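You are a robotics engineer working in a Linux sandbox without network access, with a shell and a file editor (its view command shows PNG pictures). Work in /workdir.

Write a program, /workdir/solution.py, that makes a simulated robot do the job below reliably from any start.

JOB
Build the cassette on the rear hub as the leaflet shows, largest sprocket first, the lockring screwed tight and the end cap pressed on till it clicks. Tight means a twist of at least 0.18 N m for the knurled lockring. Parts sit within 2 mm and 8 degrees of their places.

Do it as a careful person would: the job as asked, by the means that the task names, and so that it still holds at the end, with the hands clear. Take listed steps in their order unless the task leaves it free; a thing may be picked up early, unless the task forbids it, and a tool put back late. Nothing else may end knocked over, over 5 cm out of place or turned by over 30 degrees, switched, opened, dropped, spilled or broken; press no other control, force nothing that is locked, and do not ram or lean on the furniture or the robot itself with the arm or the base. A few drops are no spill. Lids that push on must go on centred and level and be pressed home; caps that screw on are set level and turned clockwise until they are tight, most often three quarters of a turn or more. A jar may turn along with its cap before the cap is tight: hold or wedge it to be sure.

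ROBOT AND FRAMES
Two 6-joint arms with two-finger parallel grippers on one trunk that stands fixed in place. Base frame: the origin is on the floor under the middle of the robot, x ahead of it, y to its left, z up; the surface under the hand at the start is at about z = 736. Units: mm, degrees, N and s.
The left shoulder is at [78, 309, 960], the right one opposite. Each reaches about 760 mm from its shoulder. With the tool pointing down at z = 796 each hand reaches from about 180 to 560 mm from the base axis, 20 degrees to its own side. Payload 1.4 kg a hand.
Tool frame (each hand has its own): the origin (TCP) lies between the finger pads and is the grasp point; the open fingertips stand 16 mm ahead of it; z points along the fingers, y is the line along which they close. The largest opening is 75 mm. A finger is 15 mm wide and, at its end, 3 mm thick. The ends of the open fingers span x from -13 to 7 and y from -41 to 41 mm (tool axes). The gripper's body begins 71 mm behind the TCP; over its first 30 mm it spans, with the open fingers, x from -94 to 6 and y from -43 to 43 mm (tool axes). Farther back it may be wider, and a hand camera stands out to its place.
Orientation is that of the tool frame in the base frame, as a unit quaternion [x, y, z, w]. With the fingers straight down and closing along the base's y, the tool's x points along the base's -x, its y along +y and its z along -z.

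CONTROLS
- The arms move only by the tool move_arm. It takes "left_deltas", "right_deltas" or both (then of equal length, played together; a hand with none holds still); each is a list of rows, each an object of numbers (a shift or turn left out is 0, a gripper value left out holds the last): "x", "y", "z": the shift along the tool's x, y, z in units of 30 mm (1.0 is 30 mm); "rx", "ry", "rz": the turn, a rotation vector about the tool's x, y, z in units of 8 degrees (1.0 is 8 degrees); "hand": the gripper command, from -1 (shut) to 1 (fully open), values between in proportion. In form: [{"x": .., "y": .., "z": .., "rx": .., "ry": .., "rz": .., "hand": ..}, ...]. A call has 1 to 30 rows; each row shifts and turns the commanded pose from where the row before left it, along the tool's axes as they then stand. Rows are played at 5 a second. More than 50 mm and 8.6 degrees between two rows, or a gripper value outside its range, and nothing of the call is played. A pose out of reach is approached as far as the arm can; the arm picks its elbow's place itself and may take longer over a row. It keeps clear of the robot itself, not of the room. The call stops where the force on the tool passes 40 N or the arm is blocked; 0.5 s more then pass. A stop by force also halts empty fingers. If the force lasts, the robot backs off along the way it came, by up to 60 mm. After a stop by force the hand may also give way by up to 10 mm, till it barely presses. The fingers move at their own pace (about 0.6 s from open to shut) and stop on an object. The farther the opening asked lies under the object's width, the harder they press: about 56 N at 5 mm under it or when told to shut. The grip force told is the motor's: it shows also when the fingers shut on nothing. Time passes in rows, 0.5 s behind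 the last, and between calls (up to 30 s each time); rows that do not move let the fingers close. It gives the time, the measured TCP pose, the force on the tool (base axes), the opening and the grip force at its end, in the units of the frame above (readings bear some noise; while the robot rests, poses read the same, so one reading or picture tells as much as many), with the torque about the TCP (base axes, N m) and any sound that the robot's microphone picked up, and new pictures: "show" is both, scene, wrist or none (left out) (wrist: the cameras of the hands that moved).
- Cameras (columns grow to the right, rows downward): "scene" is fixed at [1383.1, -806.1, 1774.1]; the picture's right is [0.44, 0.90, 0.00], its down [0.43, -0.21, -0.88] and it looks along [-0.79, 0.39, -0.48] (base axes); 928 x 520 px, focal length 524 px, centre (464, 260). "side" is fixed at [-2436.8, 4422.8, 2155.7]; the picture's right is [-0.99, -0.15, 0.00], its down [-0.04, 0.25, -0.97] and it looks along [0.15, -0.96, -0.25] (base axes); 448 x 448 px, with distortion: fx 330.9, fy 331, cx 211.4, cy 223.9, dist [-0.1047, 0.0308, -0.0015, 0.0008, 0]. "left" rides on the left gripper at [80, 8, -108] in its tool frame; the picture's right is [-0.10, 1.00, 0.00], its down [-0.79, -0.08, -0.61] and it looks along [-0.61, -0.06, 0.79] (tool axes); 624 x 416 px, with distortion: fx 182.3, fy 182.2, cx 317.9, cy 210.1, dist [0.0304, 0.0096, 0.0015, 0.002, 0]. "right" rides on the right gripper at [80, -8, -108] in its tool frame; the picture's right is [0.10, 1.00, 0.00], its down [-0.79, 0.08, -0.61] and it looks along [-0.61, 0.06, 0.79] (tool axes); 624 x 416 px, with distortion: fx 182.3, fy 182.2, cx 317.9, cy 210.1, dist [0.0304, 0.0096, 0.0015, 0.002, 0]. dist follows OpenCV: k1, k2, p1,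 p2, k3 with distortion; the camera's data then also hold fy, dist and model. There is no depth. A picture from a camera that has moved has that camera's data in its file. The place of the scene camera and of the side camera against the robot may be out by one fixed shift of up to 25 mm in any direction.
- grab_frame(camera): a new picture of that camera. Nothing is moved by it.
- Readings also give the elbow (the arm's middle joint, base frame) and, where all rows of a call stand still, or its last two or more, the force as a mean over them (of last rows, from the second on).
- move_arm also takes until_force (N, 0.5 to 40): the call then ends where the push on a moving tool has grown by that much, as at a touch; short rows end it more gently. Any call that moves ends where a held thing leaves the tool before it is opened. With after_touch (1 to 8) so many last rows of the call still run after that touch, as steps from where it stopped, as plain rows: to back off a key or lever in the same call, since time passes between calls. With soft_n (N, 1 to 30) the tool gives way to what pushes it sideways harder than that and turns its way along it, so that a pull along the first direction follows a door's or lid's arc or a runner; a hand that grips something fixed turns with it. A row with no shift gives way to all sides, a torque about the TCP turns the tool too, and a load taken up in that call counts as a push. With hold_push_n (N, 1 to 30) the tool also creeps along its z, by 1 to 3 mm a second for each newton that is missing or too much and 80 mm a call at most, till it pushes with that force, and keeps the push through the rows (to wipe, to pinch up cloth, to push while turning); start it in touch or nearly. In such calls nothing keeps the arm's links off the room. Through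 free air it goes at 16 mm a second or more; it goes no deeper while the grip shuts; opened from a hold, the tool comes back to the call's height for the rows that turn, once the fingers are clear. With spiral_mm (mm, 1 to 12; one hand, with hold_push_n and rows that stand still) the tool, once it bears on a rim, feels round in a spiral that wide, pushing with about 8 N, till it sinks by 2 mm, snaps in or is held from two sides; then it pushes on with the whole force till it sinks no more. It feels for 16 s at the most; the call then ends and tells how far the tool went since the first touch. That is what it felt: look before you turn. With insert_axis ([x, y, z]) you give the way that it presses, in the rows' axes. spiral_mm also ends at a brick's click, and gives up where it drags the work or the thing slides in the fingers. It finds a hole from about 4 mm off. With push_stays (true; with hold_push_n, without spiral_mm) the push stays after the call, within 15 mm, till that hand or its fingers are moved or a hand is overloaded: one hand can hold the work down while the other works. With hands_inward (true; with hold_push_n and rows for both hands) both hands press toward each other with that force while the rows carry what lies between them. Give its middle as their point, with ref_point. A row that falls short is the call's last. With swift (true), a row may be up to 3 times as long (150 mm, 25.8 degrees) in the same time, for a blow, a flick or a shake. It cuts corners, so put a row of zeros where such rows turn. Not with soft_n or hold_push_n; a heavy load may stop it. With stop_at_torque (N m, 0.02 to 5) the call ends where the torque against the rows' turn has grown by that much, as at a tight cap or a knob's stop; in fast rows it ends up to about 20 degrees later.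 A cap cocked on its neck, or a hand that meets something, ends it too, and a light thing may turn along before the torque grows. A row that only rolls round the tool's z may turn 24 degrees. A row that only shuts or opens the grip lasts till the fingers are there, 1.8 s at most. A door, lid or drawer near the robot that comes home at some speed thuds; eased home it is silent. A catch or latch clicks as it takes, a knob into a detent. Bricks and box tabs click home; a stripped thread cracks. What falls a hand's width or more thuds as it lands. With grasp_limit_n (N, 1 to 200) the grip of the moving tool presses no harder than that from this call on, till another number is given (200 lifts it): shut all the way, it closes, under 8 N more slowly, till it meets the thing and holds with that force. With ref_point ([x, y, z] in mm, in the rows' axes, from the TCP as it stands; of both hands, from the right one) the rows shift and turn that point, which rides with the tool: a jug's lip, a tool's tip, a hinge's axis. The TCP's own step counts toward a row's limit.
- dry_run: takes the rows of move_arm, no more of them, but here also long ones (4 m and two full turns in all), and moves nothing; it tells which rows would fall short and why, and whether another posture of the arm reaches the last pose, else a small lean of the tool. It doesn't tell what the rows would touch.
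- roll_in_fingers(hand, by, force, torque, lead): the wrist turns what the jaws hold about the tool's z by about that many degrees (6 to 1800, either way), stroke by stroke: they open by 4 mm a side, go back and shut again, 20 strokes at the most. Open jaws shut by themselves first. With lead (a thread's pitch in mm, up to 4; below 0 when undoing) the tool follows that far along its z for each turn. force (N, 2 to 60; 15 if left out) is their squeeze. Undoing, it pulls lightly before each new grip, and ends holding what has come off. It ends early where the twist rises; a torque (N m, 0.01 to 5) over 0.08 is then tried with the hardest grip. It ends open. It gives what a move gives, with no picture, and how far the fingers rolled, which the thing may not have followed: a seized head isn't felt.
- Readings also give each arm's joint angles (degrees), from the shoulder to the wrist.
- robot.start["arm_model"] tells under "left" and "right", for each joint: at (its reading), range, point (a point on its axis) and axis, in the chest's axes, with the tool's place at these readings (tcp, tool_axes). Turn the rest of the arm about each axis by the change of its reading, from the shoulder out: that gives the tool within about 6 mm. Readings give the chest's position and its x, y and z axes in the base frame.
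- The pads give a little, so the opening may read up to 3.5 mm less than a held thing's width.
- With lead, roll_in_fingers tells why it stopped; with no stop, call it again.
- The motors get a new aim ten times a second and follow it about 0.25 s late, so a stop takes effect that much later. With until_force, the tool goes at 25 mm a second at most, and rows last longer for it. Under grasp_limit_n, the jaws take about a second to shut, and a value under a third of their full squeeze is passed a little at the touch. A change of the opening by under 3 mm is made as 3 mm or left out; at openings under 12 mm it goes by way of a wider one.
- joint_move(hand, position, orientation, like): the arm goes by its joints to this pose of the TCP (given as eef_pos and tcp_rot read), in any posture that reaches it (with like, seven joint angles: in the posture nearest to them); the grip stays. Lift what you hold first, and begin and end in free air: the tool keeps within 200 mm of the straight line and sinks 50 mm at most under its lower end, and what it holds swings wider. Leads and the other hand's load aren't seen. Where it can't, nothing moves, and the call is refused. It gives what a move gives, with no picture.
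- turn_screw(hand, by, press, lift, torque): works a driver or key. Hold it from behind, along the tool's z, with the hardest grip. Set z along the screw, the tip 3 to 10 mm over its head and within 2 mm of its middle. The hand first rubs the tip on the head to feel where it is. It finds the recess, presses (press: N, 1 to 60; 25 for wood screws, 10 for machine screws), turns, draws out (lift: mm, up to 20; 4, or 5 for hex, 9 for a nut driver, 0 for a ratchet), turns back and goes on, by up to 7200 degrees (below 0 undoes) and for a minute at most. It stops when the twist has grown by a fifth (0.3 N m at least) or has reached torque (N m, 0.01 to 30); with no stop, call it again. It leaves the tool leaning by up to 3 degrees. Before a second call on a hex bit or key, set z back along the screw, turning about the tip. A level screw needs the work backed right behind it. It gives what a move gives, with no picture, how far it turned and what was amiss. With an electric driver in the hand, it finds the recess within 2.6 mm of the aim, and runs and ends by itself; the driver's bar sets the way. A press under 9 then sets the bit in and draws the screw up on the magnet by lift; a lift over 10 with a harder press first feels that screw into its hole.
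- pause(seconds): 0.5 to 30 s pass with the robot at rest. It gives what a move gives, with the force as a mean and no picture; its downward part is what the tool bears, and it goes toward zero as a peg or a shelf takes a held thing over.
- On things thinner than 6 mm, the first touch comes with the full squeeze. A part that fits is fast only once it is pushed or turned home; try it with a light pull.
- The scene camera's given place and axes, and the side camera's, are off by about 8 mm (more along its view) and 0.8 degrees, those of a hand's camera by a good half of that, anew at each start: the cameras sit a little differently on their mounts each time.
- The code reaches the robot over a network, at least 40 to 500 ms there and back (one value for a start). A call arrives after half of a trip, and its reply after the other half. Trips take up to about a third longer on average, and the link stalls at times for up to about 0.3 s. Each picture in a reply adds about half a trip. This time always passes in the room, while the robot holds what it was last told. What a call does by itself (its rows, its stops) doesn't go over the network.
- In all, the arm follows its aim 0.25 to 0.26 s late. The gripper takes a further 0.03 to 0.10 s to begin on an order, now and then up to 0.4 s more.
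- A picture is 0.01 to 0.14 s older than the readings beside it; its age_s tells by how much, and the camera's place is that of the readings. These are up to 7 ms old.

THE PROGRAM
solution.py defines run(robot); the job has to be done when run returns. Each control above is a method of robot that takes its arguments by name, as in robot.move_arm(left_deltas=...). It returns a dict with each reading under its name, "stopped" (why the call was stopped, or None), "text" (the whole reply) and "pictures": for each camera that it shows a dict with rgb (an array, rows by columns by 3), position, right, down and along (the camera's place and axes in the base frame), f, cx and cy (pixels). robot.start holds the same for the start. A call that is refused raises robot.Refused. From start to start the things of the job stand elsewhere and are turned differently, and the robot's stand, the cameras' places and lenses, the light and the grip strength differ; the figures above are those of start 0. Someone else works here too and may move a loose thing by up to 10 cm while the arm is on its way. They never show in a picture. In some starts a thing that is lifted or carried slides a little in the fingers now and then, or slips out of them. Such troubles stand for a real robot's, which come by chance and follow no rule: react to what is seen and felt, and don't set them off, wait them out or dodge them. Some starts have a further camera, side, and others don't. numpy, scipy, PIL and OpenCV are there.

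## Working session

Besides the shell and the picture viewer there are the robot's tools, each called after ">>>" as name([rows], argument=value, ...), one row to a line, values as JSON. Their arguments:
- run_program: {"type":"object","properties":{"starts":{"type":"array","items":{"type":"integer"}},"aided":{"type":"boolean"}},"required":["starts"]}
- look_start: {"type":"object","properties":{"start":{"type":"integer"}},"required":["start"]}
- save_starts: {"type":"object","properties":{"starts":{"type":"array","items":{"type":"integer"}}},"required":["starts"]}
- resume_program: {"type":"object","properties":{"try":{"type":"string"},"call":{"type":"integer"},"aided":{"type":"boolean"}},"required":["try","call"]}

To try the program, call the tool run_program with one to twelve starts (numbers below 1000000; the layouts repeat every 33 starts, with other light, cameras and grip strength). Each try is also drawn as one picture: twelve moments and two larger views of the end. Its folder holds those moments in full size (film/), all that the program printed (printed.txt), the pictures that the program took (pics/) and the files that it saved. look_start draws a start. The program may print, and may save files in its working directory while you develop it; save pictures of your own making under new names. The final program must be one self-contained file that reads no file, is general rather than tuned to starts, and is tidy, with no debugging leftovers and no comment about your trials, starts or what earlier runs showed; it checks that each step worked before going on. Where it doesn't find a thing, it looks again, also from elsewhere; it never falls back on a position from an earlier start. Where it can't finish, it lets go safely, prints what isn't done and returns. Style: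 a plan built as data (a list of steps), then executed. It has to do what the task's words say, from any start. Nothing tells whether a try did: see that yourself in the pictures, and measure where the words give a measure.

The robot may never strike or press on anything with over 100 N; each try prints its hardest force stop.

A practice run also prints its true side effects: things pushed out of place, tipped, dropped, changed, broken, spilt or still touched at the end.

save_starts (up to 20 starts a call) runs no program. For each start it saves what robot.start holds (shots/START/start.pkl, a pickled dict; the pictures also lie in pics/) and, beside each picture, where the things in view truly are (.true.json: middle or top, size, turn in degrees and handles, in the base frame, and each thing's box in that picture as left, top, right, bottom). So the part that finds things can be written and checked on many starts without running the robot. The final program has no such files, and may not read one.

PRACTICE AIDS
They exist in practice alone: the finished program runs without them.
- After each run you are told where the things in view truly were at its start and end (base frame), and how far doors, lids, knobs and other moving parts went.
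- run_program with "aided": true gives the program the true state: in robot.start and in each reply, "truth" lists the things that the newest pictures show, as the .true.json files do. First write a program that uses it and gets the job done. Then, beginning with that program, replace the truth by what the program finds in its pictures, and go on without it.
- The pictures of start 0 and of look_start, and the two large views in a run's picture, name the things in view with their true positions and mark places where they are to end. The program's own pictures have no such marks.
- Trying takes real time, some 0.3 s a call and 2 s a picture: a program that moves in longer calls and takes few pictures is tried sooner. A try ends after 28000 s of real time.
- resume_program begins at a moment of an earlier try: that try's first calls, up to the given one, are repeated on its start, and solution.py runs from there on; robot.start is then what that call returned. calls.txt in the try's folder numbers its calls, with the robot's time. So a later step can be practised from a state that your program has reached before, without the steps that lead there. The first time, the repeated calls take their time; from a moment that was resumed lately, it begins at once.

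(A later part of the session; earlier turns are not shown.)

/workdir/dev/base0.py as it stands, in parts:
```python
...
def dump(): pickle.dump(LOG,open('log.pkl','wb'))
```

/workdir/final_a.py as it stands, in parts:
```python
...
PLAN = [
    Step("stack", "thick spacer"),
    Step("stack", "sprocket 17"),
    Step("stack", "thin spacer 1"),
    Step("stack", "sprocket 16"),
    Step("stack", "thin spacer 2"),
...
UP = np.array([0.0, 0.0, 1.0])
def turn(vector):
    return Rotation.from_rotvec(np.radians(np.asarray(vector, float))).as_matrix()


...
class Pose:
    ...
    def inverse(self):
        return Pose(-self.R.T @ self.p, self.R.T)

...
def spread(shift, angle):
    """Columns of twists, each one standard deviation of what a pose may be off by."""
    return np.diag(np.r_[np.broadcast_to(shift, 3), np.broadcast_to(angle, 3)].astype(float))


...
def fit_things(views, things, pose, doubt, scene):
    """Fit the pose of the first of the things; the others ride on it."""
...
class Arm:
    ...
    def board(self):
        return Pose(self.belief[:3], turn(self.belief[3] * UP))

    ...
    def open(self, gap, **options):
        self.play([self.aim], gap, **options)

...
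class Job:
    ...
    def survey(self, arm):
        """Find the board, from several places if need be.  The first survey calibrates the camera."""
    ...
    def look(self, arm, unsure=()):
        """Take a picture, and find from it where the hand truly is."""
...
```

```bash
cd /workdir && cat > dev/crop.py <<'E'
import sys,json,glob,os,numpy as np,cv2
run=sys.argv[1]; P=np.array(eval(sys.argv[2]),float); lo,hi=int(sys.argv[3]),int(sys.argv[4]); side=sys.argv[5]; H=int(sys.argv[6]) if len(sys.argv)>6 else 60
tiles=[]
for f in sorted(glob.glob(run+'/pics/*.png')):
    n=int(os.path.basename(f).split('_')[0])
    if not lo<=n<=hi or (side!='all' and side not in os.path.basename(f)): continue
    j=json.load(open(f[:-3]+'json')); d=P-j['position']; c=np.array([d@j['right'],d@j['down'],d@j['along']])
    x,y=c[:2]/c[2]; r2=x*x+y*y; k=1+j['dist'][0]*r2+j['dist'][1]*r2*r2
    u,v=j['cx']+j['f']*x*k,j['cy']+j['f']*y*k
    im=cv2.imread(f); S=320/(2*H)
    t=cv2.warpAffine(im,np.array([[S,0,160-S*u],[0,S,160-S*v]]),(320,320),flags=cv2.INTER_CUBIC)[::-1,::-1].copy()
    t=(255*(t/255.)**0.7).astype(np.uint8)
    cv2.putText(t,os.path.basename(f)[:-4],(4,16),0,0.5,(0,255,255),1); tiles.append(t)
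while len(tiles)%5: tiles.append(np.zeros_like(tiles[0]))
cv2.imwrite('/tmp/crop.png',np.vstack([np.hstack(tiles[i:i+5]) for i in range(0,len(tiles),5)]))
E
python dev/crop.py runs/047_start5003 "[463,28,890]" 511 579 all 55; cp /tmp/crop.png /tmp/crop_a.png; python dev/crop.py runs/047_start5003 "[463,28,890]" 587 661 all 55; cp /tmp/crop.png /tmp/crop_b.png
```

```text
(no output)
```

View /tmp/crop_a.png

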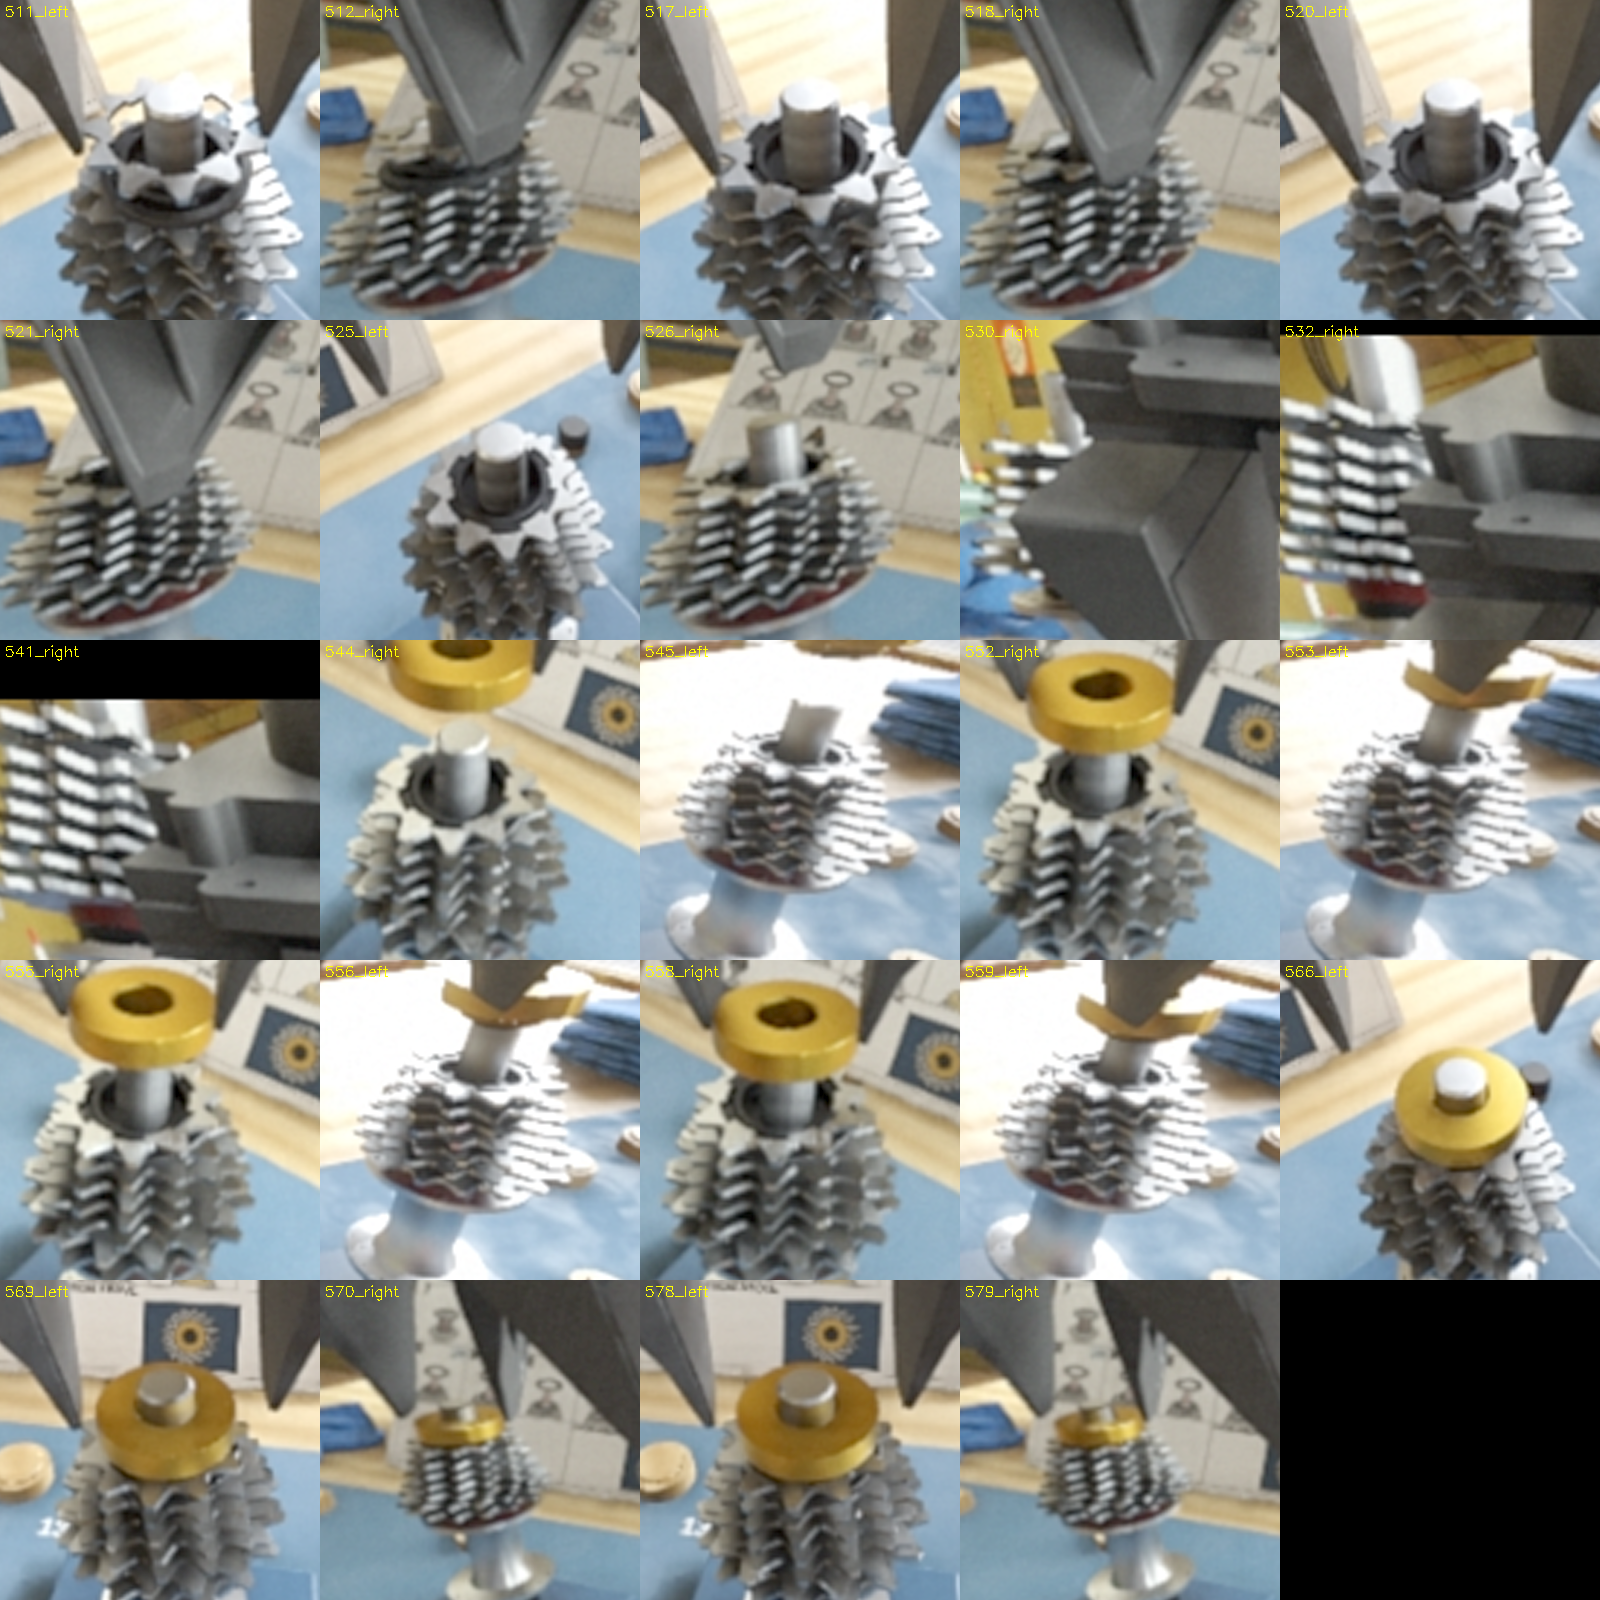

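View /tmp/crop_b.png

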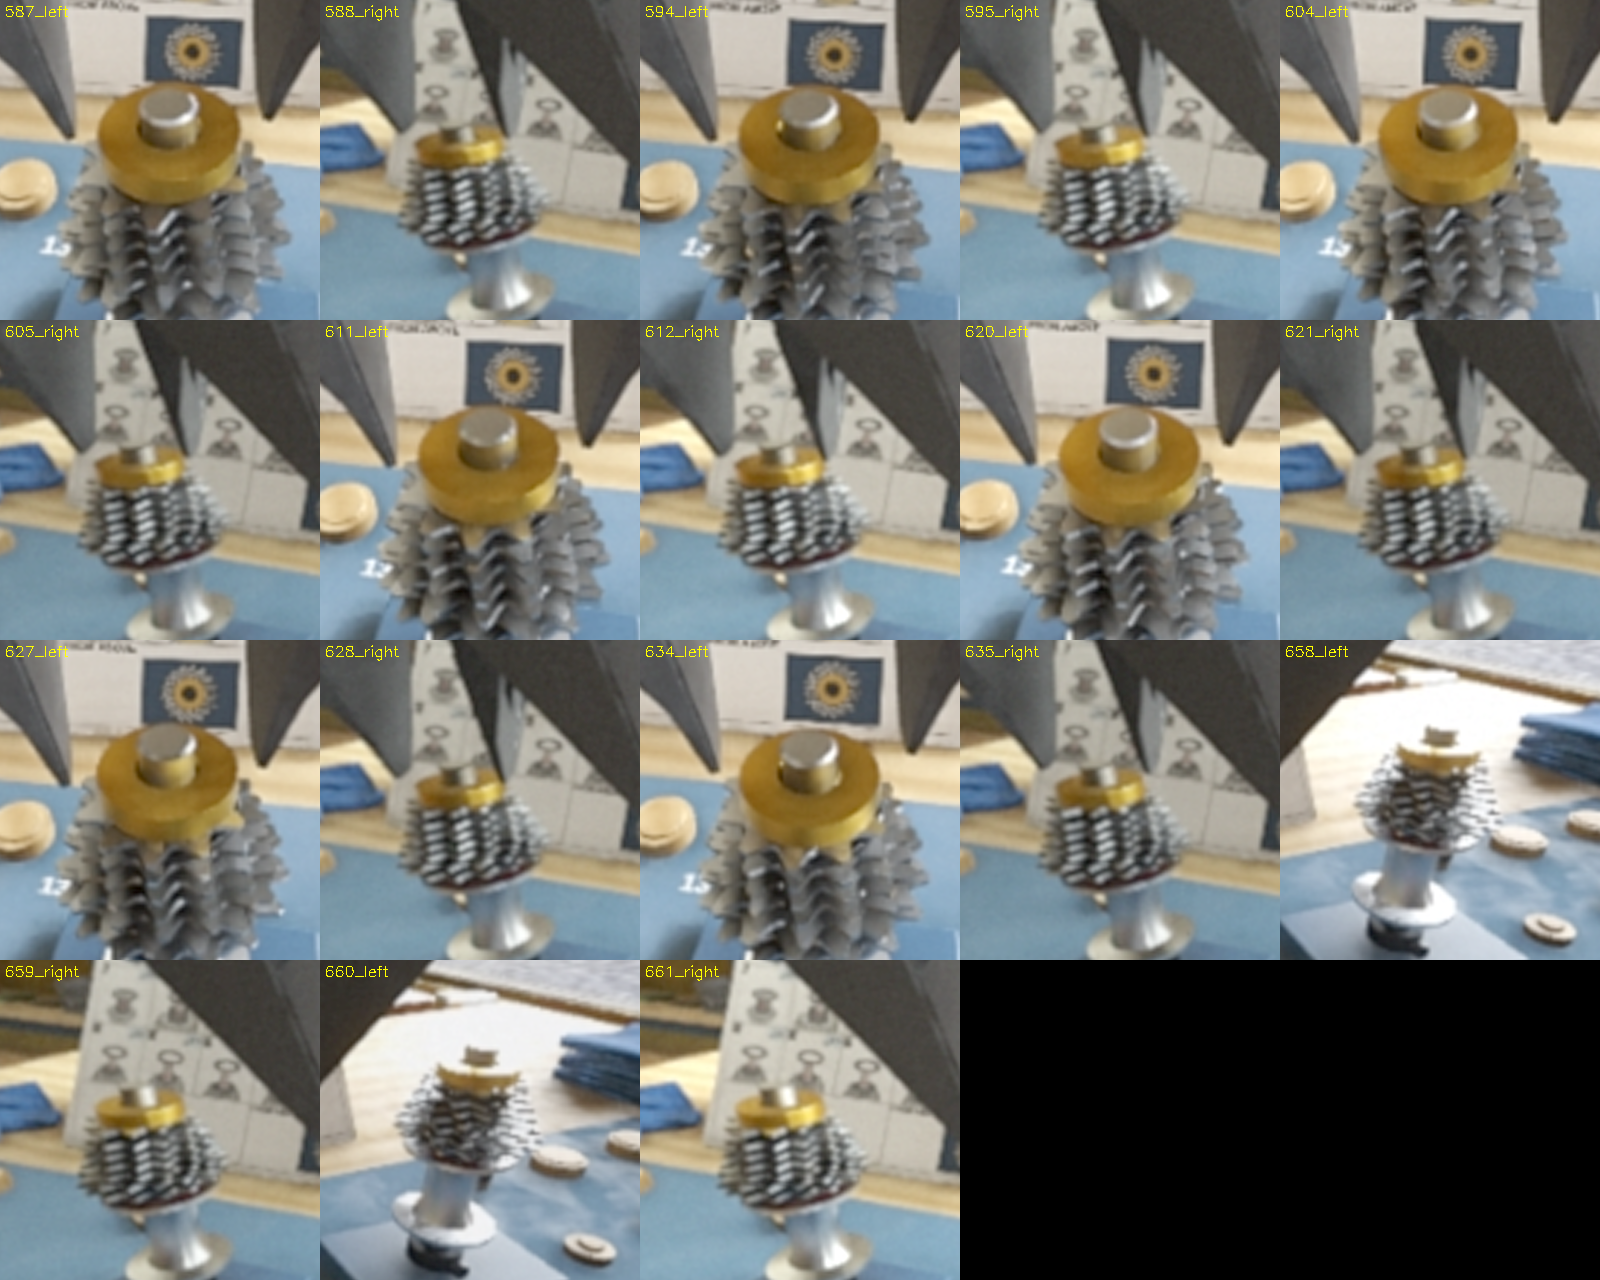

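```bash
cd /workdir && cat > dev/probe.py <<'E'
def run(robot):
    r = robot.start
    for rep in (r, robot.grab_frame(camera="left"), robot.grab_frame(camera="right")):
        for t in rep.get("truth") or []:
            s = str(t)
            if any(w in s for w in ("eleven", "twelve", "lockring")):
                print(s[:260])
        print("--")
E
cp dev/probe.py solution.py
```

```text
(no output)
```

>>> resume_program(try="047_start5003", call=475, aided=true)

```text
start 5003: the program ran to its end; ended at 718 s after 2 calls; force stops 0; side effects: none; picture: runs/048_start5003/film.png
truly, at the start (base frame, mm): thick spacer middle [468.0, -167.0, 763.0], turned -86.0 degrees; seventeen tooth sprocket middle [533.0, 324.0, 762.0], turned -55.0 degrees; thin spacer middle [367.0, -94.0, 762.0], turned -86.0 degrees; sixteen tooth sprocket middle [341.0, 310.0, 762.0], turned -78.0 degrees; thin spacer middle [373.0, -174.0, 762.0], turned -86.0 degrees; fifteen tooth sprocket middle [444.0, 228.0, 762.0], turned -101.0 degrees; thin spacer middle [379.0, -254.0, 762.0], turned -86.0 degrees; fourteen tooth sprocket middle [355.0, 131.0, 762.0], turned -124.0 degrees; thin spacer middle [474.0, -247.0, 762.0], turned -86.0 degrees; thirteen tooth sprocket middle [546.0, 145.0, 762.0], turned -147.0 degrees; thin spacer middle [568.0, -239.0, 762.0], turned -86.0 degrees; twelve tooth sprocket middle [437.0, 317.0, 762.0], turned -170.0 degrees; thin spacer middle [562.0, -160.0, 762.0], turned -86.0 degrees; eleven tooth sprocket middle [348.0, 220.0, 762.0], turned 167.0 degrees; knurled lockring middle [462.0, -87.0, 763.0], turned 4.0 degrees; axle end cap middle [556.0, -80.0, 764.0], turned 4.0 degrees
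truly, at the end (base frame, mm): seventeen tooth sprocket middle [463.0, 28.0, 862.0], turned -86.0 degrees; sixteen tooth sprocket middle [463.0, 29.0, 867.0], turned -86.0 degrees; thin spacer middle [463.0, 28.0, 889.0], turned -71.0 degrees; fifteen tooth sprocket middle [463.0, 29.0, 872.0], turned -145.0 degrees; fourteen tooth sprocket middle [463.0, 28.0, 876.0], turned -146.0 degrees; thin spacer middle [463.0, 28.0, 884.0], turned -51.0 degrees; thirteen tooth sprocket middle [463.0, 28.0, 881.0], turned -146.0 degrees; twelve tooth sprocket middle [463.0, 29.0, 886.0], turned 155.0 degrees; eleven tooth sprocket middle [462.0, 29.0, 892.0], turned 154.0 degrees; knurled lockring middle [462.0, -87.0, 763.0], turned 4.0 degrees; axle end cap middle [556.0, -80.0, 764.0], turned 4.0 degrees; freehub stand middle [463.0, 28.0, 830.0], turned -86.0 degrees; cassette kit board middle [453.0, 28.0, 761.0], turned -86.0 degrees; cassette leaflet middle [752.0, 176.0, 869.0], turned -85.0 degrees; folded blue t-shirt middle [672.0, -425.0, 789.0], turned -86.0 degrees; folded blue t-shirt middle [673.0, -424.0, 768.0], turned -84.0 degrees
{'name': 'twelve tooth sprocket', 'centre': [463.0, 29.0, 886.0], 'size': [52.0, 52.0, 2.0], 'yaw': 155.0, 'tilt': 0, 'foot_top_z': [885.0, 887.0]}
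{'name': 'eleven tooth sprocket', 'centre': [462.0, 29.0, 892.0], 'size': [48.0, 48.0, 2.0], 'yaw': 154.0, 'tilt': 2, 'foot_top_z': [891.0, 894.0]}
{'name': 'knurled lockring', 'centre': [462.0, -87.0, 763.0], 'size': [39.0, 39.0, 13.0], 'yaw': 4.0, 'tilt': 0, 'foot_top_z': [757.0, 770.0]}
--
{'name': 'twelve tooth sprocket', 'centre': [463.0, 29.0, 886.0], 'size': [52.0, 52.0, 2.0], 'yaw': 155.0, 'tilt': 0, 'foot_top_z': [885.0, 887.0]}
{'name': 'eleven tooth sprocket', 'centre': [462.0, 29.0, 892.0], 'size': [48.0, 48.0, 2.0], 'yaw': 154.0, 'tilt': 2, 'foot_top_z': [891.0, 894.0]}
{'name': 'knurled lockring', 'centre': [462.0, -87.0, 763.0], 'size': [39.0, 39.0, 13.0], 'yaw': 4.0, 'tilt': 0, 'foot_top_z': [757.0, 770.0]}
--
{'name': 'twelve tooth sprocket', 'centre': [463.0, 29.0, 886.0], 'size': [52.0, 52.0, 2.0], 'yaw': 155.0, 'tilt': 0, 'foot_top_z': [885.0, 887.0]}
{'name': 'eleven tooth sprocket', 'centre': [462.0, 29.0, 892.0], 'size': [48.0, 48.0, 2.0], 'yaw': 154.0, 'tilt': 2, 'foot_top_z': [891.0, 894.0]}
{'name': 'knurled lockring', 'centre': [462.0, -87.0, 763.0], 'size': [39.0, 39.0, 13.0], 'yaw': 4.0, 'tilt': 0, 'foot_top_z': [757.0, 770.0]}
--
```

```bash
cd /workdir && cp final_a.py solution.py && sed -n 330,560p solution.py; cat dev/build.py; ls runs | tail -45 | tr '\n' ' '; nproc
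```

```text
        self.rgb, self.camera, self.lens = picture["rgb"], camera, picture["dist"]
        self.focal = np.array([picture["f"], picture["fy"]])
        self.centre = np.array([picture["cx"] - 0.45, picture["cy"] - 0.9])
        self.size = np.array(self.rgb.shape[1::-1])
        self.covered = np.pad(np.zeros(self.size[::-1] - 10, np.uint8), 5, constant_values=1)
        opponent = np.float32([[0.33, 0.33, 0.33], [0.8, 0, -0.8], [-0.45, 0.9, -0.45]])
        smooth = cv2.GaussianBlur(self.rgb.astype(np.float32), (0, 0), 0.6)
        self.image = cv2.transform(22 * np.sqrt(smooth + 20), opponent)
        self.maps = self.edge_maps()

    def edge_maps(self):
        """How much of an edge lies near each pixel, by direction: a wide and a narrow map."""
        gx, gy = (cv2.Sobel(self.image, -1, *order, scale=1 / 8) for order in ((1, 0), (0, 1)))
        xx, xy, yy = (cv2.transform(m, np.ones((1, 3))) for m in (gx * gx, gx * gy, gy * gy))
        total = xx + yy + 1e-6
        size = np.sqrt(total)
        self.grain = float(np.percentile(size[::4, ::4], 30))
        strength = np.clip((size - 1.5 * self.grain) / 7, 0, 1) * total / cv2.dilate(total, None)
        wide, narrow = [], []
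        for angle in np.arange(DIRECTIONS) * np.pi / DIRECTIONS:
            c, s = float(np.cos(angle)), float(np.sin(angle))
            share = (c * c * xx + 2 * c * s * xy + s * s * yy) / total
            edge = strength * np.square(np.square(share))
            wide.append(cv2.GaussianBlur(cv2.dilate(edge, None), (0, 0), 1.6))
            narrow.append(cv2.GaussianBlur(edge, (0, 0), 0.6))
        return np.array(wide), np.array(narrow)

    def project(self, points):
        q = (points - self.camera.p) @ self.camera.R
        x, y = (np.clip(q[..., i] / np.maximum(q[..., 2], 1e-3), -3, 3) for i in (0, 1))
        k1, k2, p1, p2, k3 = self.lens
        r = np.minimum(x * x + y * y, 5)
        gain = 1 + r * (k1 + r * (k2 + r * k3))
        return np.stack([x * gain + 2 * p1 * x * y + p2 * (r + 2 * x * x),
                         y * gain + 2 * p2 * x * y + p1 * (r + 2 * y * y)], -1) * self.focal + self.centre

    def index(self, pixels):
        column, row = (np.clip(pixels[..., i] + 0.5, 0, self.size[i] - 1).astype(int) for i in (0, 1))
        return row, column

    def cover(self, hand, gap):
        """Leave out the part of the picture that a gripper fills."""
        for hull in both_fingers(FINGER_HULL, gap) + [GRIPPER_BODY]:
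            corners = cv2.convexHull(np.round(self.project(hand(hull))).astype(np.int32))
            cv2.fillConvexPoly(self.covered, corners, 1)
            cv2.polylines(self.covered, [corners], True, 1, 3)

    def shows(self, points):
        return self.covered[self.index(self.project(points))] == 0

    def visible_edges(self, things, scene, density=1):
        """The edges of these things, in the board frame, that nothing in the scene hides."""
        found = []
        for thing in things:
            edges = thing.shape.edges(thing.pose.inverse()(self.camera.p), density * self.focal[0])
            found.append(moved(edges, thing.pose))
        found = np.concatenate(found)
        found = found[self.shows(found[:, :3])]
        for thing in scene:
            local = thing.pose.inverse()
            found = found[~thing.shape.hides(local(self.camera.p), local(found[:, :3]))]
        return found

    def edges_across(self, pixels, normals, reach=4):
        """Offsets and weights of the three strongest edges along each normal."""
        steps = np.arange(-reach - 1, reach + 1.1, 0.5)
        line = pixels[:, None] + normals[:, None] * steps[:, None]
        along = (normals[:, ::-1] * [1, -1])[:, None]
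        profile = sum(sample(self.image, line + k * along) for k in (-0.8, 0, 0.8)) / 3
        slope = np.linalg.norm(profile[:, 2:] - profile[:, :-2], axis=2)
        before, peak, after = slope[:, :-2], slope[:, 1:-1], slope[:, 2:]
        offsets = steps[2:-2] + 0.25 * (before - after) / np.minimum(before - 2 * peak + after, -1e-3)
        peak = np.where((peak > before) & (peak >= after), peak, 0)
        best = np.argsort(-peak, axis=1)[:, :3]
        peak, offsets = np.take_along_axis(peak, best, 1), np.take_along_axis(offsets, best, 1)
        return offsets, np.clip((peak - 2 * self.grain) / 6, 0, 1) * peak / (peak[:, :1] + 1e-6)


def moved(edges, pose):
    return np.c_[pose(edges[:, :3]), edges[:, 3:6] @ pose.R.T, edges[:, 6]]


def spread(shift, angle):
    """Columns of twists, each one standard deviation of what a pose may be off by."""
    return np.diag(np.r_[np.broadcast_to(shift, 3), np.broadcast_to(angle, 3)].astype(float))


CERTAIN = np.zeros((6, 1))


class Overlay:
    """Model edges laid over a view, and how they move as the model's pose does."""

    def __init__(self, view, edges, pose=Pose(), doubt=CERTAIN):
        points, along = pose(edges[:, :3]), edges[:, 3:6] @ pose.R.T
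        self.view, self.weights, self.pixels = view, edges[:, 6], view.project(points)
        self.normals = unit(view.project(points + 0.1 * along) - self.pixels)[:, ::-1] * [1, -1]
        shifts = doubt.T[:, None, :3] + np.cross(np.radians(doubt.T[:, None, 3:]), points - pose.p)
        self.flow = (view.project(points + 0.01 * shifts) - self.pixels) / 0.01
        self.bins = np.round(bearing(self.normals.T) * DIRECTIONS / 180).astype(int) % DIRECTIONS

    def scores(self, guesses, level):
        some = slice(None, None, 1 + len(self.pixels) // 400)
        pixels = self.pixels[some] + np.tensordot(guesses, self.flow[:, some], 1)
        found = self.view.maps[level][(self.bins[some], *self.view.index(pixels))]
        return found @ self.weights[some] / self.weights[some].sum()


def search(sights, pose, doubt):
    """The best pose within the doubt, to about a pixel.  Sights pair views with model edges."""
    random = np.random.default_rng(0)
    overlays = [Overlay(view, edges, pose, doubt) for view, edges in sights]
    best = np.zeros((1, doubt.shape[1]))
    for level, scatter, count in ((0, 1.2, 1500), (0, 0.5, 700), (0, 0.25, 500), (1, 0.15, 500), (1, 0.07, 300)):
        guesses = best[random.integers(len(best), size=count)]
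        guesses = np.r_[best, guesses + scatter * random.normal(size=guesses.shape)]
        score = np.mean([overlay.scores(guesses, level) for overlay in overlays], axis=0)
        best = guesses[np.argsort(0.003 * (guesses ** 2).sum(1) - score)[:25]]
    return pose + doubt @ best[0]


def refine(sights, pose, doubt):
    """Draw the model's edges onto the nearest ones in the views, to a fraction of a pixel."""
    overlays = [Overlay(view, edges, pose, doubt) for view, edges in sights]
    found = [overlay.view.edges_across(overlay.pixels, overlay.normals) for overlay in overlays]
    offsets, strengths = (np.concatenate(column) for column in zip(*found))
    slopes = np.concatenate([(overlay.flow * overlay.normals).sum(2).T for overlay in overlays])
    weights = np.concatenate([overlay.weights for overlay in overlays])
    change = np.zeros(doubt.shape[1])
    for width in (1.3, 1.1, 0.9, 0.8, 0.7, 0.6, 0.6, 0.6, 0.6):
        match = strengths * np.exp(-0.5 * ((offsets - (slopes @ change)[:, None]) / width) ** 2)
        match *= weights[:, None] / (match.sum(1, keepdims=True) + 0.2)
        change = np.linalg.solve(slopes.T * match.sum(1) @ slopes + 0.5 * np.eye(len(change)),
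                                 slopes.T @ (match * offsets).sum(1))
    return Fit(pose + doubt @ change, match.sum() / weights.sum())


def fit(sights_at, pose, doubt):
    """Search and refine a pose; sights_at gives the sights to be expected of a pose."""
    result = Fit(pose, 0.0)
    for stage in range(3):
        sights = [(view, edges) for view, edges in sights_at(result.pose) if len(edges) >= 8]
        if not sights:
            return Fit(pose, 0.0)
        result = refine(sights, result.pose, doubt) if stage else Fit(search(sights, pose, doubt), 0.0)
    return result


def fit_things(views, things, pose, doubt, scene):
    """Fit the pose of the first of the things; the others ride on it."""
    others = [thing for thing in scene if thing not in things]

    def sights_at(pose):
        ghosts = [Thing(thing.shape, pose @ things[0].pose.inverse() @ thing.pose) for thing in things]
        return [(view, moved(view.visible_edges(ghosts, others + ghosts), pose.inverse())) for view in views]
    return fit(sights_at, pose, doubt)


def fit_camera(view, scene, pivot, doubt, unsure=()):
    """Correct a view's camera by the scene it shows; the doubt is that of a pose at the pivot."""
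    origin, known = Pose(pivot), [thing for thing in scene if thing not in unsure]
    sights = [(view, moved(view.visible_edges(known, scene), origin.inverse()))]
    found = fit(lambda pose: sights, origin, doubt)
    return Fit(origin @ found.pose.inverse() @ view.camera, found.support)


def evidence(views, thing, scene):
    """The support of those of a thing's edges that nothing else in the scene accounts for."""
    sights = []
    for view in views:
        edges = view.visible_edges([thing], scene + [thing])
        own, known = Overlay(view, edges), Overlay(view, view.visible_edges(scene, scene, 3))
        apart = own.pixels[:, None] - known.pixels
        alike = (abs(apart).max(2) < 4) & (abs((apart * known.normals).sum(2)) < 1.2)
        alike &= abs(own.normals @ known.normals.T) > 0.9
        edge_on = abs(unit(view.camera.p - thing.pose.p) @ thing.pose.R[:, 2]) < 0.2
        if not (edge_on or alike.any(1).all()):
            sights.append((view, edges[~alike.any(1)]))
    count = sum(len(edges) for _, edges in sights)
    return count and refine(sights, Pose(), CERTAIN).support * count / (count + 25)


def contrast(view, part, places, axes):
    """For many poses, how much a part's face would stand out from what lies within and around it."""
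    inner, outer = part.shape.solids[0][:2]
    inset = min(2.5, (outer - inner) / 2)
    radii = np.array([inner + inset, inner - 3.5 if inner else outer + 4, outer - inset, part.radius + 4])
    circles = polar(radii[:, None], np.arange(0, 360, 24), part.height).reshape(-1, 3)
    pixels = view.project(places[:, None] + circles @ axes.transpose(0, 2, 1))
    a, within, b, around = np.split(sample(view.image, pixels, cv2.INTER_LINEAR), 4, axis=1)
    ridge = np.sqrt(np.maximum(((a - within) * (b - around) - (a - b) ** 2).sum(2), 0))
    return (ridge / (ridge + 15) * (1 - view.covered[view.index(pixels[:, :ridge.shape[1]])])).mean(1)


def likely_poses(views, part, centre, taken):
    """Poses round a centre in which a part may lie, flat or leaning, apart from the places taken."""
    random, count = np.random.default_rng(), 32000
    lean = random.uniform(8, 42, count) * (random.random(count) < 0.65 * (part.radius > part.height))
    height = np.where(lean > 0, part.radius * np.sin(np.radians(lean)), random.choice([-8, 0, 0, 5, 14, 20], count))
    places = centre * [1, 1, 0] + polar(190 * random.random(count) ** 0.8, random.uniform(0, 360, count), height)
    leans = polar(lean, random.uniform(0, 360, count))
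    for scatter, keep in ((3, 200), (2.5, 100), (2, 50), (1.5, 30), (1, 20), (0, 14)):
        axes = turn(leans)
        score = sum(contrast(view, part, places, axes) for view in views)
        score *= np.linalg.norm((places[:, None] - taken)[..., :2], axis=2).min(1) > 8
        score *= (abs(places[:, :2]) < [200, 400]).all(1)
        score *= (places[:, 2] > part.radius * np.hypot(*axes[:, 2, :2].T) - 13) & (axes[:, 2, 2] > 0.65)
        kept = []
        for _ in range(keep):
            kept.append(score.argmax())
            score[np.linalg.norm(places - places[kept[-1]], axis=1) < 8] = -1
        kept = np.repeat(kept, 10000 // keep if scatter else 1)
        places = places[kept] + scatter * random.normal(size=(len(kept), 3))
        leans = leans[kept] + scatter * random.normal(size=(len(kept), 3)) * [3, 3, 0] * (leans[kept] != 0)
    return [Pose(place, axes) for place, axes in zip(places, turn(leans))]


def fit_stray(views, part, guess, scene):
    """Fit a part in any pose near a guess; the support is the evidence for it."""
    for shift, lean, spin in ((2.5, 7, 10), (1, 3, 3)):
        guess = fit_things(views, [part], guess, spread(shift, (lean, lean, spin * bool(part.teeth))), scene).pose
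    return Fit(guess, evidence(views, Thing(part.shape, guess), [thing for thing in scene if thing is not part]))


def fit_mount(shots, nominal):
    """Where a camera truly sits on its gripper, from pictures of the fingers with their gaps."""
    origin = Pose(nominal.p)
    sights = [(View(picture, nominal), moved(finger_edges(gap), origin.inverse())) for picture, gap in shots]
    found = fit(lambda pose: sights, search(sights, origin, spread(5, 0)), spread(1.5, 0.15))
    return Fit(origin @ found.pose.inverse() @ nominal, found.support)

import sys,glob,ast,re
src=''.join(open(f).read() for f in sorted(glob.glob('/workdir/src/p[0-9].py')))
a=sys.argv[1:]
if a[:1]!=['final']:
    first,last=(int(a[0]),int(a[1])) if a else (0,16)
    state=glob.glob(f'/workdir/runs/{a[2]}/state{first}.pkl')[0] if len(a)>2 else None
    src+=open('/workdir/dev/tail.py').read()+f'FIRST,LAST,STATE={first},{last},{state!r}\n'
    for f in a[3:]: src+=open(f).read()
else:
    src=src.replace('def note(*a):\n    pass\n\n\n','')
    drop=set()
    for n in ast.walk(ast.parse(src)):
        if isinstance(n,ast.Expr) and isinstance(n.value,ast.Call) and getattr(n.value.func,'id','')=='note': drop|=set(range(n.lineno,n.end_lineno+1))
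    src=''.join(l for i,l in enumerate(src.splitlines(True),1) if i not in drop)
    assert 'note(' not in src
open('/workdir/solution.py','w').write(src); compile(src,'s','exec')
033_start311 033_start312 033_start313 033_start314 034_start305 035_start307 036_start305 037_start305 038_start307 039_start307 040_start307 041_start307 042_start307 043_start307 044_start307 045_start331 045_start342 045_start348 045_start349 045_start350 045_start352 045_start355 045_start356 045_start357 045_start359 045_start361 045_start362 046_start331 046_start348 046_start349 046_start350 046_start352 046_start357 046_start361 047_start5003 047_start5006 047_start5009 047_start5012 047_start5015 047_start5018 047_start5021 047_start5024 047_start5027 047_start5030 048_start5003 2
```

```bash
cd /workdir/dev && cat > seat1.py <<'E'
import sys,json,glob,os,pickle,numpy as np,cv2
sys.path.insert(0,'/workdir')
import final_a as S
from final_a import *
cv2.setNumThreads(1)
def load(f):
    j=json.load(open(f[:-3]+'json')); j['rgb']=cv2.imread(f)[:,:,::-1].copy(); return j
def campose(j): return Pose(j['position'],Rotation.from_matrix(np.array([j[n] for n in ('right','down','along')]).T).as_matrix())
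def nominal(side):
    j=json.load(open(f'/workdir/start0/pics/000_{side}.json'))
    p,q={'left':([278.4,436.7,997.4],[-0.004,1.0,0.005,0.0]),'right':([321.7,-228.4,997.8],[-0.002,1.0,0.003,0.001])}[side]
    return Pose(p,Rotation.from_quat(q).as_matrix()).inverse()@campose(j)
class R:
    start={f'{s}_{k}':v for s in ('left','right') for k,v in dict(eef_pos=[300,300 if s=='left' else -300,1000],tcp_rot=[0,1,0,0],finger_gap=75).items()}
def side(f): return 'left' if 'left' in os.path.basename(f) else 'right'
def do(run):
    fs=sorted((f for f in glob.glob(run+'/pics/*.png') if ('left' in os.path.basename(f) or 'right' in os.path.basename(f)) and not os.path.basename(f).startswith('000')),key=lambda f:int(os.path.basename(f).split('_')[0]))
    job=Job(R()); job.reply=dict(R.start); arms={a.side:a for a in job.arms}
    job.robot.pause=lambda seconds:job.reply
    def setp(f,gap):
        j=load(f); s=side(f); r=campose(j)@nominal(s).inverse()
        job.reply.update({f'{s}_eef_pos':r.p,f'{s}_tcp_rot':Rotation.from_matrix(r.R).as_quat(),f'{s}_finger_gap':gap})
        arms[s].picture=lambda:j; return j
    for s,a in arms.items():
        q=[f for f in fs if side(f)==s]; it=iter(q)
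        a.move=lambda *x,**k:None
        def pic(a=a,it=it):
            j=setp(next(it),75); a.picture=pic; return j
        a.picture=pic; job.survey(a)
    hub=arms['right'].board.p
    z=[campose(json.load(open(f[:-3]+'json'))).p[2]-hub[2] for f in fs]
    low=[i for i,f in enumerate(fs) if side(f)=='right' and z[i]<165 and i>1 and side(fs[i-1])=='right']
    groups=[i for i in low if i-1 not in low]
    k=groups[-2]
    while side(fs[k-2])!='left': k-=1
    for st in PLAN[:14]:
        p=job.parts[st.part]; p.pose=Pose(job.top*UP,turn(30*UP)); job.top+=p.height
    spr=[job.parts[f'sprocket {t}'] for t in range(17,10,-1)]
    for f in fs[k-8:k]:
        setp(f,57 if side(f)=='left' else 20)
        try: job.look(arms[side(f)],spr)
        except Failed as e: pass
    views=[job.look(a,spr) for a in job.arms]
    for p in spr:
        fits=[(fit_things(views,[p],Pose(p.pose.p,turn(y*UP)),spread(0.2,(0,0,0.7)),job.scene).support,y) for y in range(30,360,60)]
        p.pose=Pose(p.pose.p,turn(max(fits)[1]*UP))
    p=spr[-1]
    views=[job.look(a,[p]) for a in job.arms]
    f0=fit_things(views,[p],p.pose,spread((0.3,0.3,2),(0.3,0.3,1)),job.scene)
    f1=fit_things(views,[p],p.pose,spread((1,1,1),(1.5,1.5,2)),job.scene)
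    print(os.path.basename(run),os.path.basename(fs[k-2]),np.round(f0.pose-p.pose,2),round(f0.support,2),'|',np.round(f1.pose-p.pose,2),round(f1.support,2),flush=True)
    pickle.dump((views,job.scene,p),open(f'/tmp/seat_{os.path.basename(run)}.pkl','wb'))
np.set_printoptions(suppress=True,linewidth=200)
for run in sys.argv[1:]:
    try: do(run)
    except Exception as e: print(run,'ERR',repr(e))
E
(OMP_NUM_THREADS=1 python seat1.py ../runs/047_* > /tmp/s47.txt 2>&1 &) ; OMP_NUM_THREADS=1 python seat1.py ../runs/045_* ; sleep 3; cat /tmp/s47.txt
```

```text
045_start331 532_left.png [ 0.04 -0.34 -0.02 -0.11 -0.12 -0.19] 0.7 | [ 0.06 -0.35 -0.01 -0.17 -0.34 -0.21] 0.7
045_start342 751_left.png [ 0.45 -0.27 -0.22 -0.09  0.2  -0.35] 0.64 | [ 0.48 -0.36 -0.36 -0.44  0.84 -0.64] 0.64
045_start348 569_left.png [ 0.15 -0.4  -0.2  -0.11  0.31 -0.05] 0.68 | [ 0.18 -0.44 -0.32 -0.28  0.83 -0.19] 0.68
045_start349 561_left.png [-0.1  -0.15 -0.28 -0.19  0.59  0.38] 0.66 | [-0.04 -0.25 -0.43 -0.82  1.4   0.  ] 0.66
045_start350 558_left.png [ 0.17 -0.43 -0.23 -0.17  0.22 -0.14] 0.69 | [ 0.18 -0.47 -0.3  -0.49  0.55 -0.27] 0.69
045_start352 569_left.png [ 0.36 -0.12 -0.14 -0.11  0.16  0.36] 0.65 | [ 0.41 -0.18 -0.28 -0.42  0.58  0.19] 0.65
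045_start355 564_left.png [ 0.24  0.16  0.01  0.04 -0.22 -0.11] 0.71 | [ 0.24  0.16  0.01  0.04 -0.25 -0.1 ] 0.71
045_start356 550_left.png [-0.25  0.36 -0.05 -0.12  0.43  0.16] 0.69 | [-0.22  0.28 -0.15 -0.63  1.02 -0.08] 0.69
045_start357 533_left.png [ 0.04  0.14 -0.35 -0.09  0.2   0.42] 0.64 | [ 0.07  0.09 -0.44 -0.47  0.69  0.21] 0.64
045_start359 640_left.png [ 0.37  0.01 -0.18  0.06  0.56 -0.03] 0.68 | [ 0.37  0.   -0.29  0.15  1.48 -0.1 ] 0.69
045_start361 569_left.png [-0.02 -0.26 -0.21 -0.02 -0.09 -0.03] 0.68 | [-0.02 -0.3  -0.22 -0.13 -0.02 -0.14] 0.69
045_start362 627_left.png [ 0.04 -0.02 -0.23 -0.41  0.42 -0.15] 0.68 | [ 0.06 -0.07 -0.29 -0.71  0.86 -0.3 ] 0.68
047_start5003 525_left.png [-1.11  0.9   1.13 -0.73 -0.03 -0.08] 0.64 | [-1.11  0.86  1.33 -2.28 -0.96 -0.33] 0.67
047_start5006 549_left.png [ 0.   -0.01 -0.18 -0.09  0.11  0.13] 0.74 | [-0.   -0.01 -0.18 -0.16  0.17  0.14] 0.74
047_start5009 540_left.png [ 0.48 -0.13 -0.35 -0.35  0.07  0.81] 0.67 | [ 0.52 -0.2  -0.42 -0.94  0.33  0.65] 0.67
047_start5012 684_left.png [-0.2  -0.12 -0.07 -0.26  0.05  0.42] 0.73 | [-0.17 -0.17 -0.16 -0.57  0.28  0.28] 0.73
047_start5015 780_left.png [-0.11  0.06 -0.06 -0.06 -0.16 -0.11] 0.72 | [-0.11  0.06 -0.05 -0.06 -0.27 -0.1 ] 0.72
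047_start5018 527_left.png [ 0.25  0.2  -0.08 -0.01  0.41  0.52] 0.66 | [ 0.28  0.15 -0.2  -0.34  1.    0.38] 0.66
047_start5021 612_left.png [-0.25  0.05 -0.22 -0.16  0.29 -0.03] 0.73 | [-0.23  0.   -0.32 -0.52  0.79 -0.18] 0.73
047_start5024 522_left.png [ 0.3  -0.   -0.32  0.02  0.11  0.46] 0.63 | [ 0.31 -0.01 -0.35 -0.02  0.32  0.44] 0.63
047_start5027 558_left.png [-0.07 -0.1  -0.16 -0.08  0.31 -0.05] 0.66 | [-0.05 -0.12 -0.22 -0.25  0.88 -0.14] 0.66
047_start5030 594_left.png [ 0.22  0.16 -0.08 -0.06 -0.12  0.15] 0.68 | [ 0.23  0.17 -0.06 -0.08 -0.28  0.15] 0.68
```

```bash
cd /workdir && grep -n -A22 "def stack" src/p5.py; grep -n "self.top + 1.5" src/*.py; cat dev/tail.py; python - <<'E'
import sys,pickle; sys.path.insert(0,'/workdir')
v,scene,p=pickle.load(open('/tmp/seat_047_start5003.pkl','rb'))
print([(t.name,round(t.pose.yaw)) for t in scene if getattr(t,'teeth',0)])
E
```

```text
570:    def stack(self, part):
571-        if not (part.near(HUB, 3) and part.pose.p[2] < self.top + 1.5):
572-            if not part.near(part.post, 6) or part.pose.lean > 10:
573-                self.tidy(part)
574-                self.locate(part)
575-            grasp = self.fetch(part, np.clip(FREEHUB_TOP - self.top + part.height / 2 - 2.5, 3.5, 7))
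576-            fingertips = -grasp.grip.inverse()(FINGERTIP)[2]
577-            self.thread(grasp, FREEHUB_TOP, self.top + max(0, fingertips - 3 * bool(part.teeth)))
578-            self.let_go(grasp, OVER - grasp.height)
579-        if self.height_on_hub(part, self.top) > self.top + 1.5:
580-            raise Failed(f"the {part.name} did not go all the way down")
581-        self.built.append(part)
582-        self.top += part.height
583-
584-    def screw_on(self, part):
585-        if not part.near(HUB, 3):
586-            grasp = self.fetch(part, 3.5)
587-            self.thread(grasp, AXLE_TOP + 5, self.top + 4)
588-            self.let_go(grasp, OVER - grasp.height)
589-        grasp, drag, tight = self.plan_turning(part), [0.1], False
590-        self.withdraw()
591-        grasp.arm.move(grasp.at_hub(AXLE_TOP + 12), gap=grasp.width + 10)
592-        self.look(grasp.arm)
src/p5.py:571:        if not (part.near(HUB, 3) and part.pose.p[2] < self.top + 1.5):
src/p5.py:579:        if self.height_on_hub(part, self.top) > self.top + 1.5:


# ======================= development tail
import pickle as _pk, os as _os, time as _time, traceback as _tb
cv2.setNumThreads(1)
np.set_printoptions(precision=2, suppress=True, linewidth=250)
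class _Dev:
    log = None; n = 0; calls = 0; truth = None; job = None
def _fmt(x):
    if isinstance(x, View): return '#%d' % x.id
    if isinstance(x, Part): return x.name
    if isinstance(x, Pose): return str(x - Pose())
    if isinstance(x, (float, np.floating)): return '%.2f' % x
    if isinstance(x, (list, tuple)): return '(' + ','.join(_fmt(y) for y in x) + ')'
    if isinstance(x, np.ndarray): return '[' + ' '.join('%.1f' % y for y in x.ravel()) + ']'
    return str(x)
def _w(s):
    with open('log.txt', 'a') as f: f.write(s + '\n')
def note(*a):
    extra = ''
    if a[0] in ('seated', 'press', 'hub') and _Dev.truth and _Dev.job.top > 141:
        extra = ' ' + ' '.join('%s%s/%d/%d' % (t['name'][:4], [int(x) for x in t['centre']], t['yaw'], t['tilt']) for t in _Dev.truth if t['centre'][2] > 850 and t['name'][:4] in ('elev', 'knur', 'axle')).replace(', ', ',')
    _w(' '.join(_fmt(x) for x in a) + extra)
    views = [x for x in a if isinstance(x, View)] + [y for x in a if isinstance(x, list) for y in x if isinstance(y, View)]
    job = _Dev.job
    if views and job:
        part = next((x.name for x in a if isinstance(x, Part)), None)
        rec = dict(tag=a[0], text=' '.join(_fmt(x) for x in a), part=part, views=[(v.id, v.camera.p, v.camera.R, np.packbits(v.covered)) for v in views],
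                   poses={n: (p.pose.p, p.pose.R) for n, p in job.parts.items()}, truth=_Dev.truth, board=(job.board[0].pose.p, job.board[0].pose.R),
                   hands={r.side: (r.hand.p, r.hand.R, r.gap) for r in job.arms})
        with open('notes.pkl', 'ab') as f: _pk.dump(rec, f)
_vinit = View.__init__
def _vi(self, picture, camera):
    _vinit(self, picture, camera); self.id = picture.get('id', -1)
View.__init__ = _vi
_jinit = Job.__init__
def _ji(self, robot):
    _jinit(self, robot); _Dev.job = self
Job.__init__ = _ji
class _Robot:
    def __init__(s, r): s.r = r; s.start = r.start; s.Refused = r.Refused
    def __getattr__(s, name):
        def call(**k):
            o = getattr(s.r, name)(**k); _Dev.calls += 1
            for c, p in (o.get('pictures') or {}).items():
                p['id'] = _Dev.n; _os.makedirs('raw', exist_ok=True)
                _pk.dump({**p, 'rgb': cv2.imencode('.png', p['rgb'])[1], 'cam': c}, open('raw/%d.pkl' % _Dev.n, 'wb')); _Dev.n += 1
                _Dev.truth = o.get('truth')
            if name != 'grab_frame':
                h = 'left' if 'left_deltas' in k or k.get('hand') == 'left' else 'right'; rows = k.get(h + '_deltas', [])
                extra = [l for l in o['text'].split('\n') if not l.startswith(('left_', 'right_', 'time', 'chest', 'left joints', 'right joints')) and l.strip()]
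                _w('   c%d t%.0f %s %dr %s p%s F%s M%s g%.1f/%.0f %s %s' % (_Dev.calls, o['time'], h[0], len(rows), {a: b for a, b in k.items() if 'deltas' not in a} or '',
                   _fmt(np.array(o[h + '_eef_pos'])), _fmt(np.array(o[h + '_ft_force'])), o[h + '_moment'], o[h + '_finger_gap'], o[h + '_grip_force'], o['stopped'] or '', ' '.join(extra)[:300]))
            return o
        return call
def _save(job, k):
    _pk.dump(dict(calls=_Dev.calls, top=job.top, board=(job.board[0].pose.p, job.board[0].pose.R), poses={n: (p.pose.p, p.pose.R) for n, p in job.parts.items()}, posts={n: p.post for n, p in job.parts.items()},
                  arms=[(a.belief, a.slack, a.covariance, a.mount.p, a.mount.R) for a in job.arms]), open('state%d.pkl' % k, 'wb'))
    _w('== step %d %s after call %d cpu %.0f' % (k, PLAN0[k].part if k < 16 else '', _Dev.calls, _time.process_time()))
def _load(job, path):
    d = _pk.load(open(path, 'rb')); job.top = d['top']; _Dev.calls = d['calls']
    for n, v in d['poses'].items(): job.parts[n].pose = Pose(*v)
    for n, v in d.get('posts', {}).items(): job.parts[n].post = v
    job.built += [job.parts[s.part] for s in PLAN0[:FIRST]]
    for t in job.board: t.pose = Pose(*d.get('board', ())) @ t.pose
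    if 'board' not in d:
        job.top = SHOULDER
        for p in job.built[1:]: p.pose.p[2] = job.top; job.top += p.height
    for a, v in zip(job.arms, d['arms']): a.belief, a.slack, a.covariance = v[:3]; a.mount = Pose(*v[3:])
PLAN0 = list(PLAN)
def _wrapstep(name):
    f = getattr(Job, name)
    def g(self, part):
        k = [s.part for s in PLAN0].index(part.name)
        if not _os.path.exists('state%d.pkl' % k): _save(self, k)
        try: return f(self, part)
        except Exception as e:
            _w('!! %r' % e + ('' if isinstance(e, Failed) else _tb.format_exc())); raise
    setattr(Job, name, g)
for _n in ('stack', 'screw_on', 'press_on'): _wrapstep(_n)
_run = run
def run(robot):
    PLAN[:] = PLAN0[FIRST:LAST]
    if STATE:
        _sv = Job.survey
        def sv(self, arm):
            if arm is self.arms[1]: _load(self, STATE); Job.survey = _sv
        Job.survey = sv
    try: _run(_Robot(robot))
    except Exception as e:
        _w('!!! %r' % e + ('' if isinstance(e, Failed) else _tb.format_exc()))
        _save(_Dev.job, 99); _snap(_Dev.job)
def _snap(job):
    try:
        for a in job.arms:
            if a.hand.p[2] < 215 and (a.read('grip_force') < 5 or a.gap < 5): a.move(a.hand.raised(215 - a.hand.p[2]))
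        for a in job.arms:
            if a.read('grip_force') > 5 and a.gap > 5: continue
            a.move(job.rest(a)); job.look(a)
            for y in (110, 260):
                a.move(Pose((-10, y * a.sign, 190 if y < 150 else 120), pointing(0, 10))); job.look(a)
            a.move(job.rest(a))
    except Exception as e: _w('snap %r' % e)
[('sprocket 17', 30), ('sprocket 16', -90), ('sprocket 15', -30), ('sprocket 14', 30), ('sprocket 13', -90), ('sprocket 12', 30), ('sprocket 11', 150)]
```

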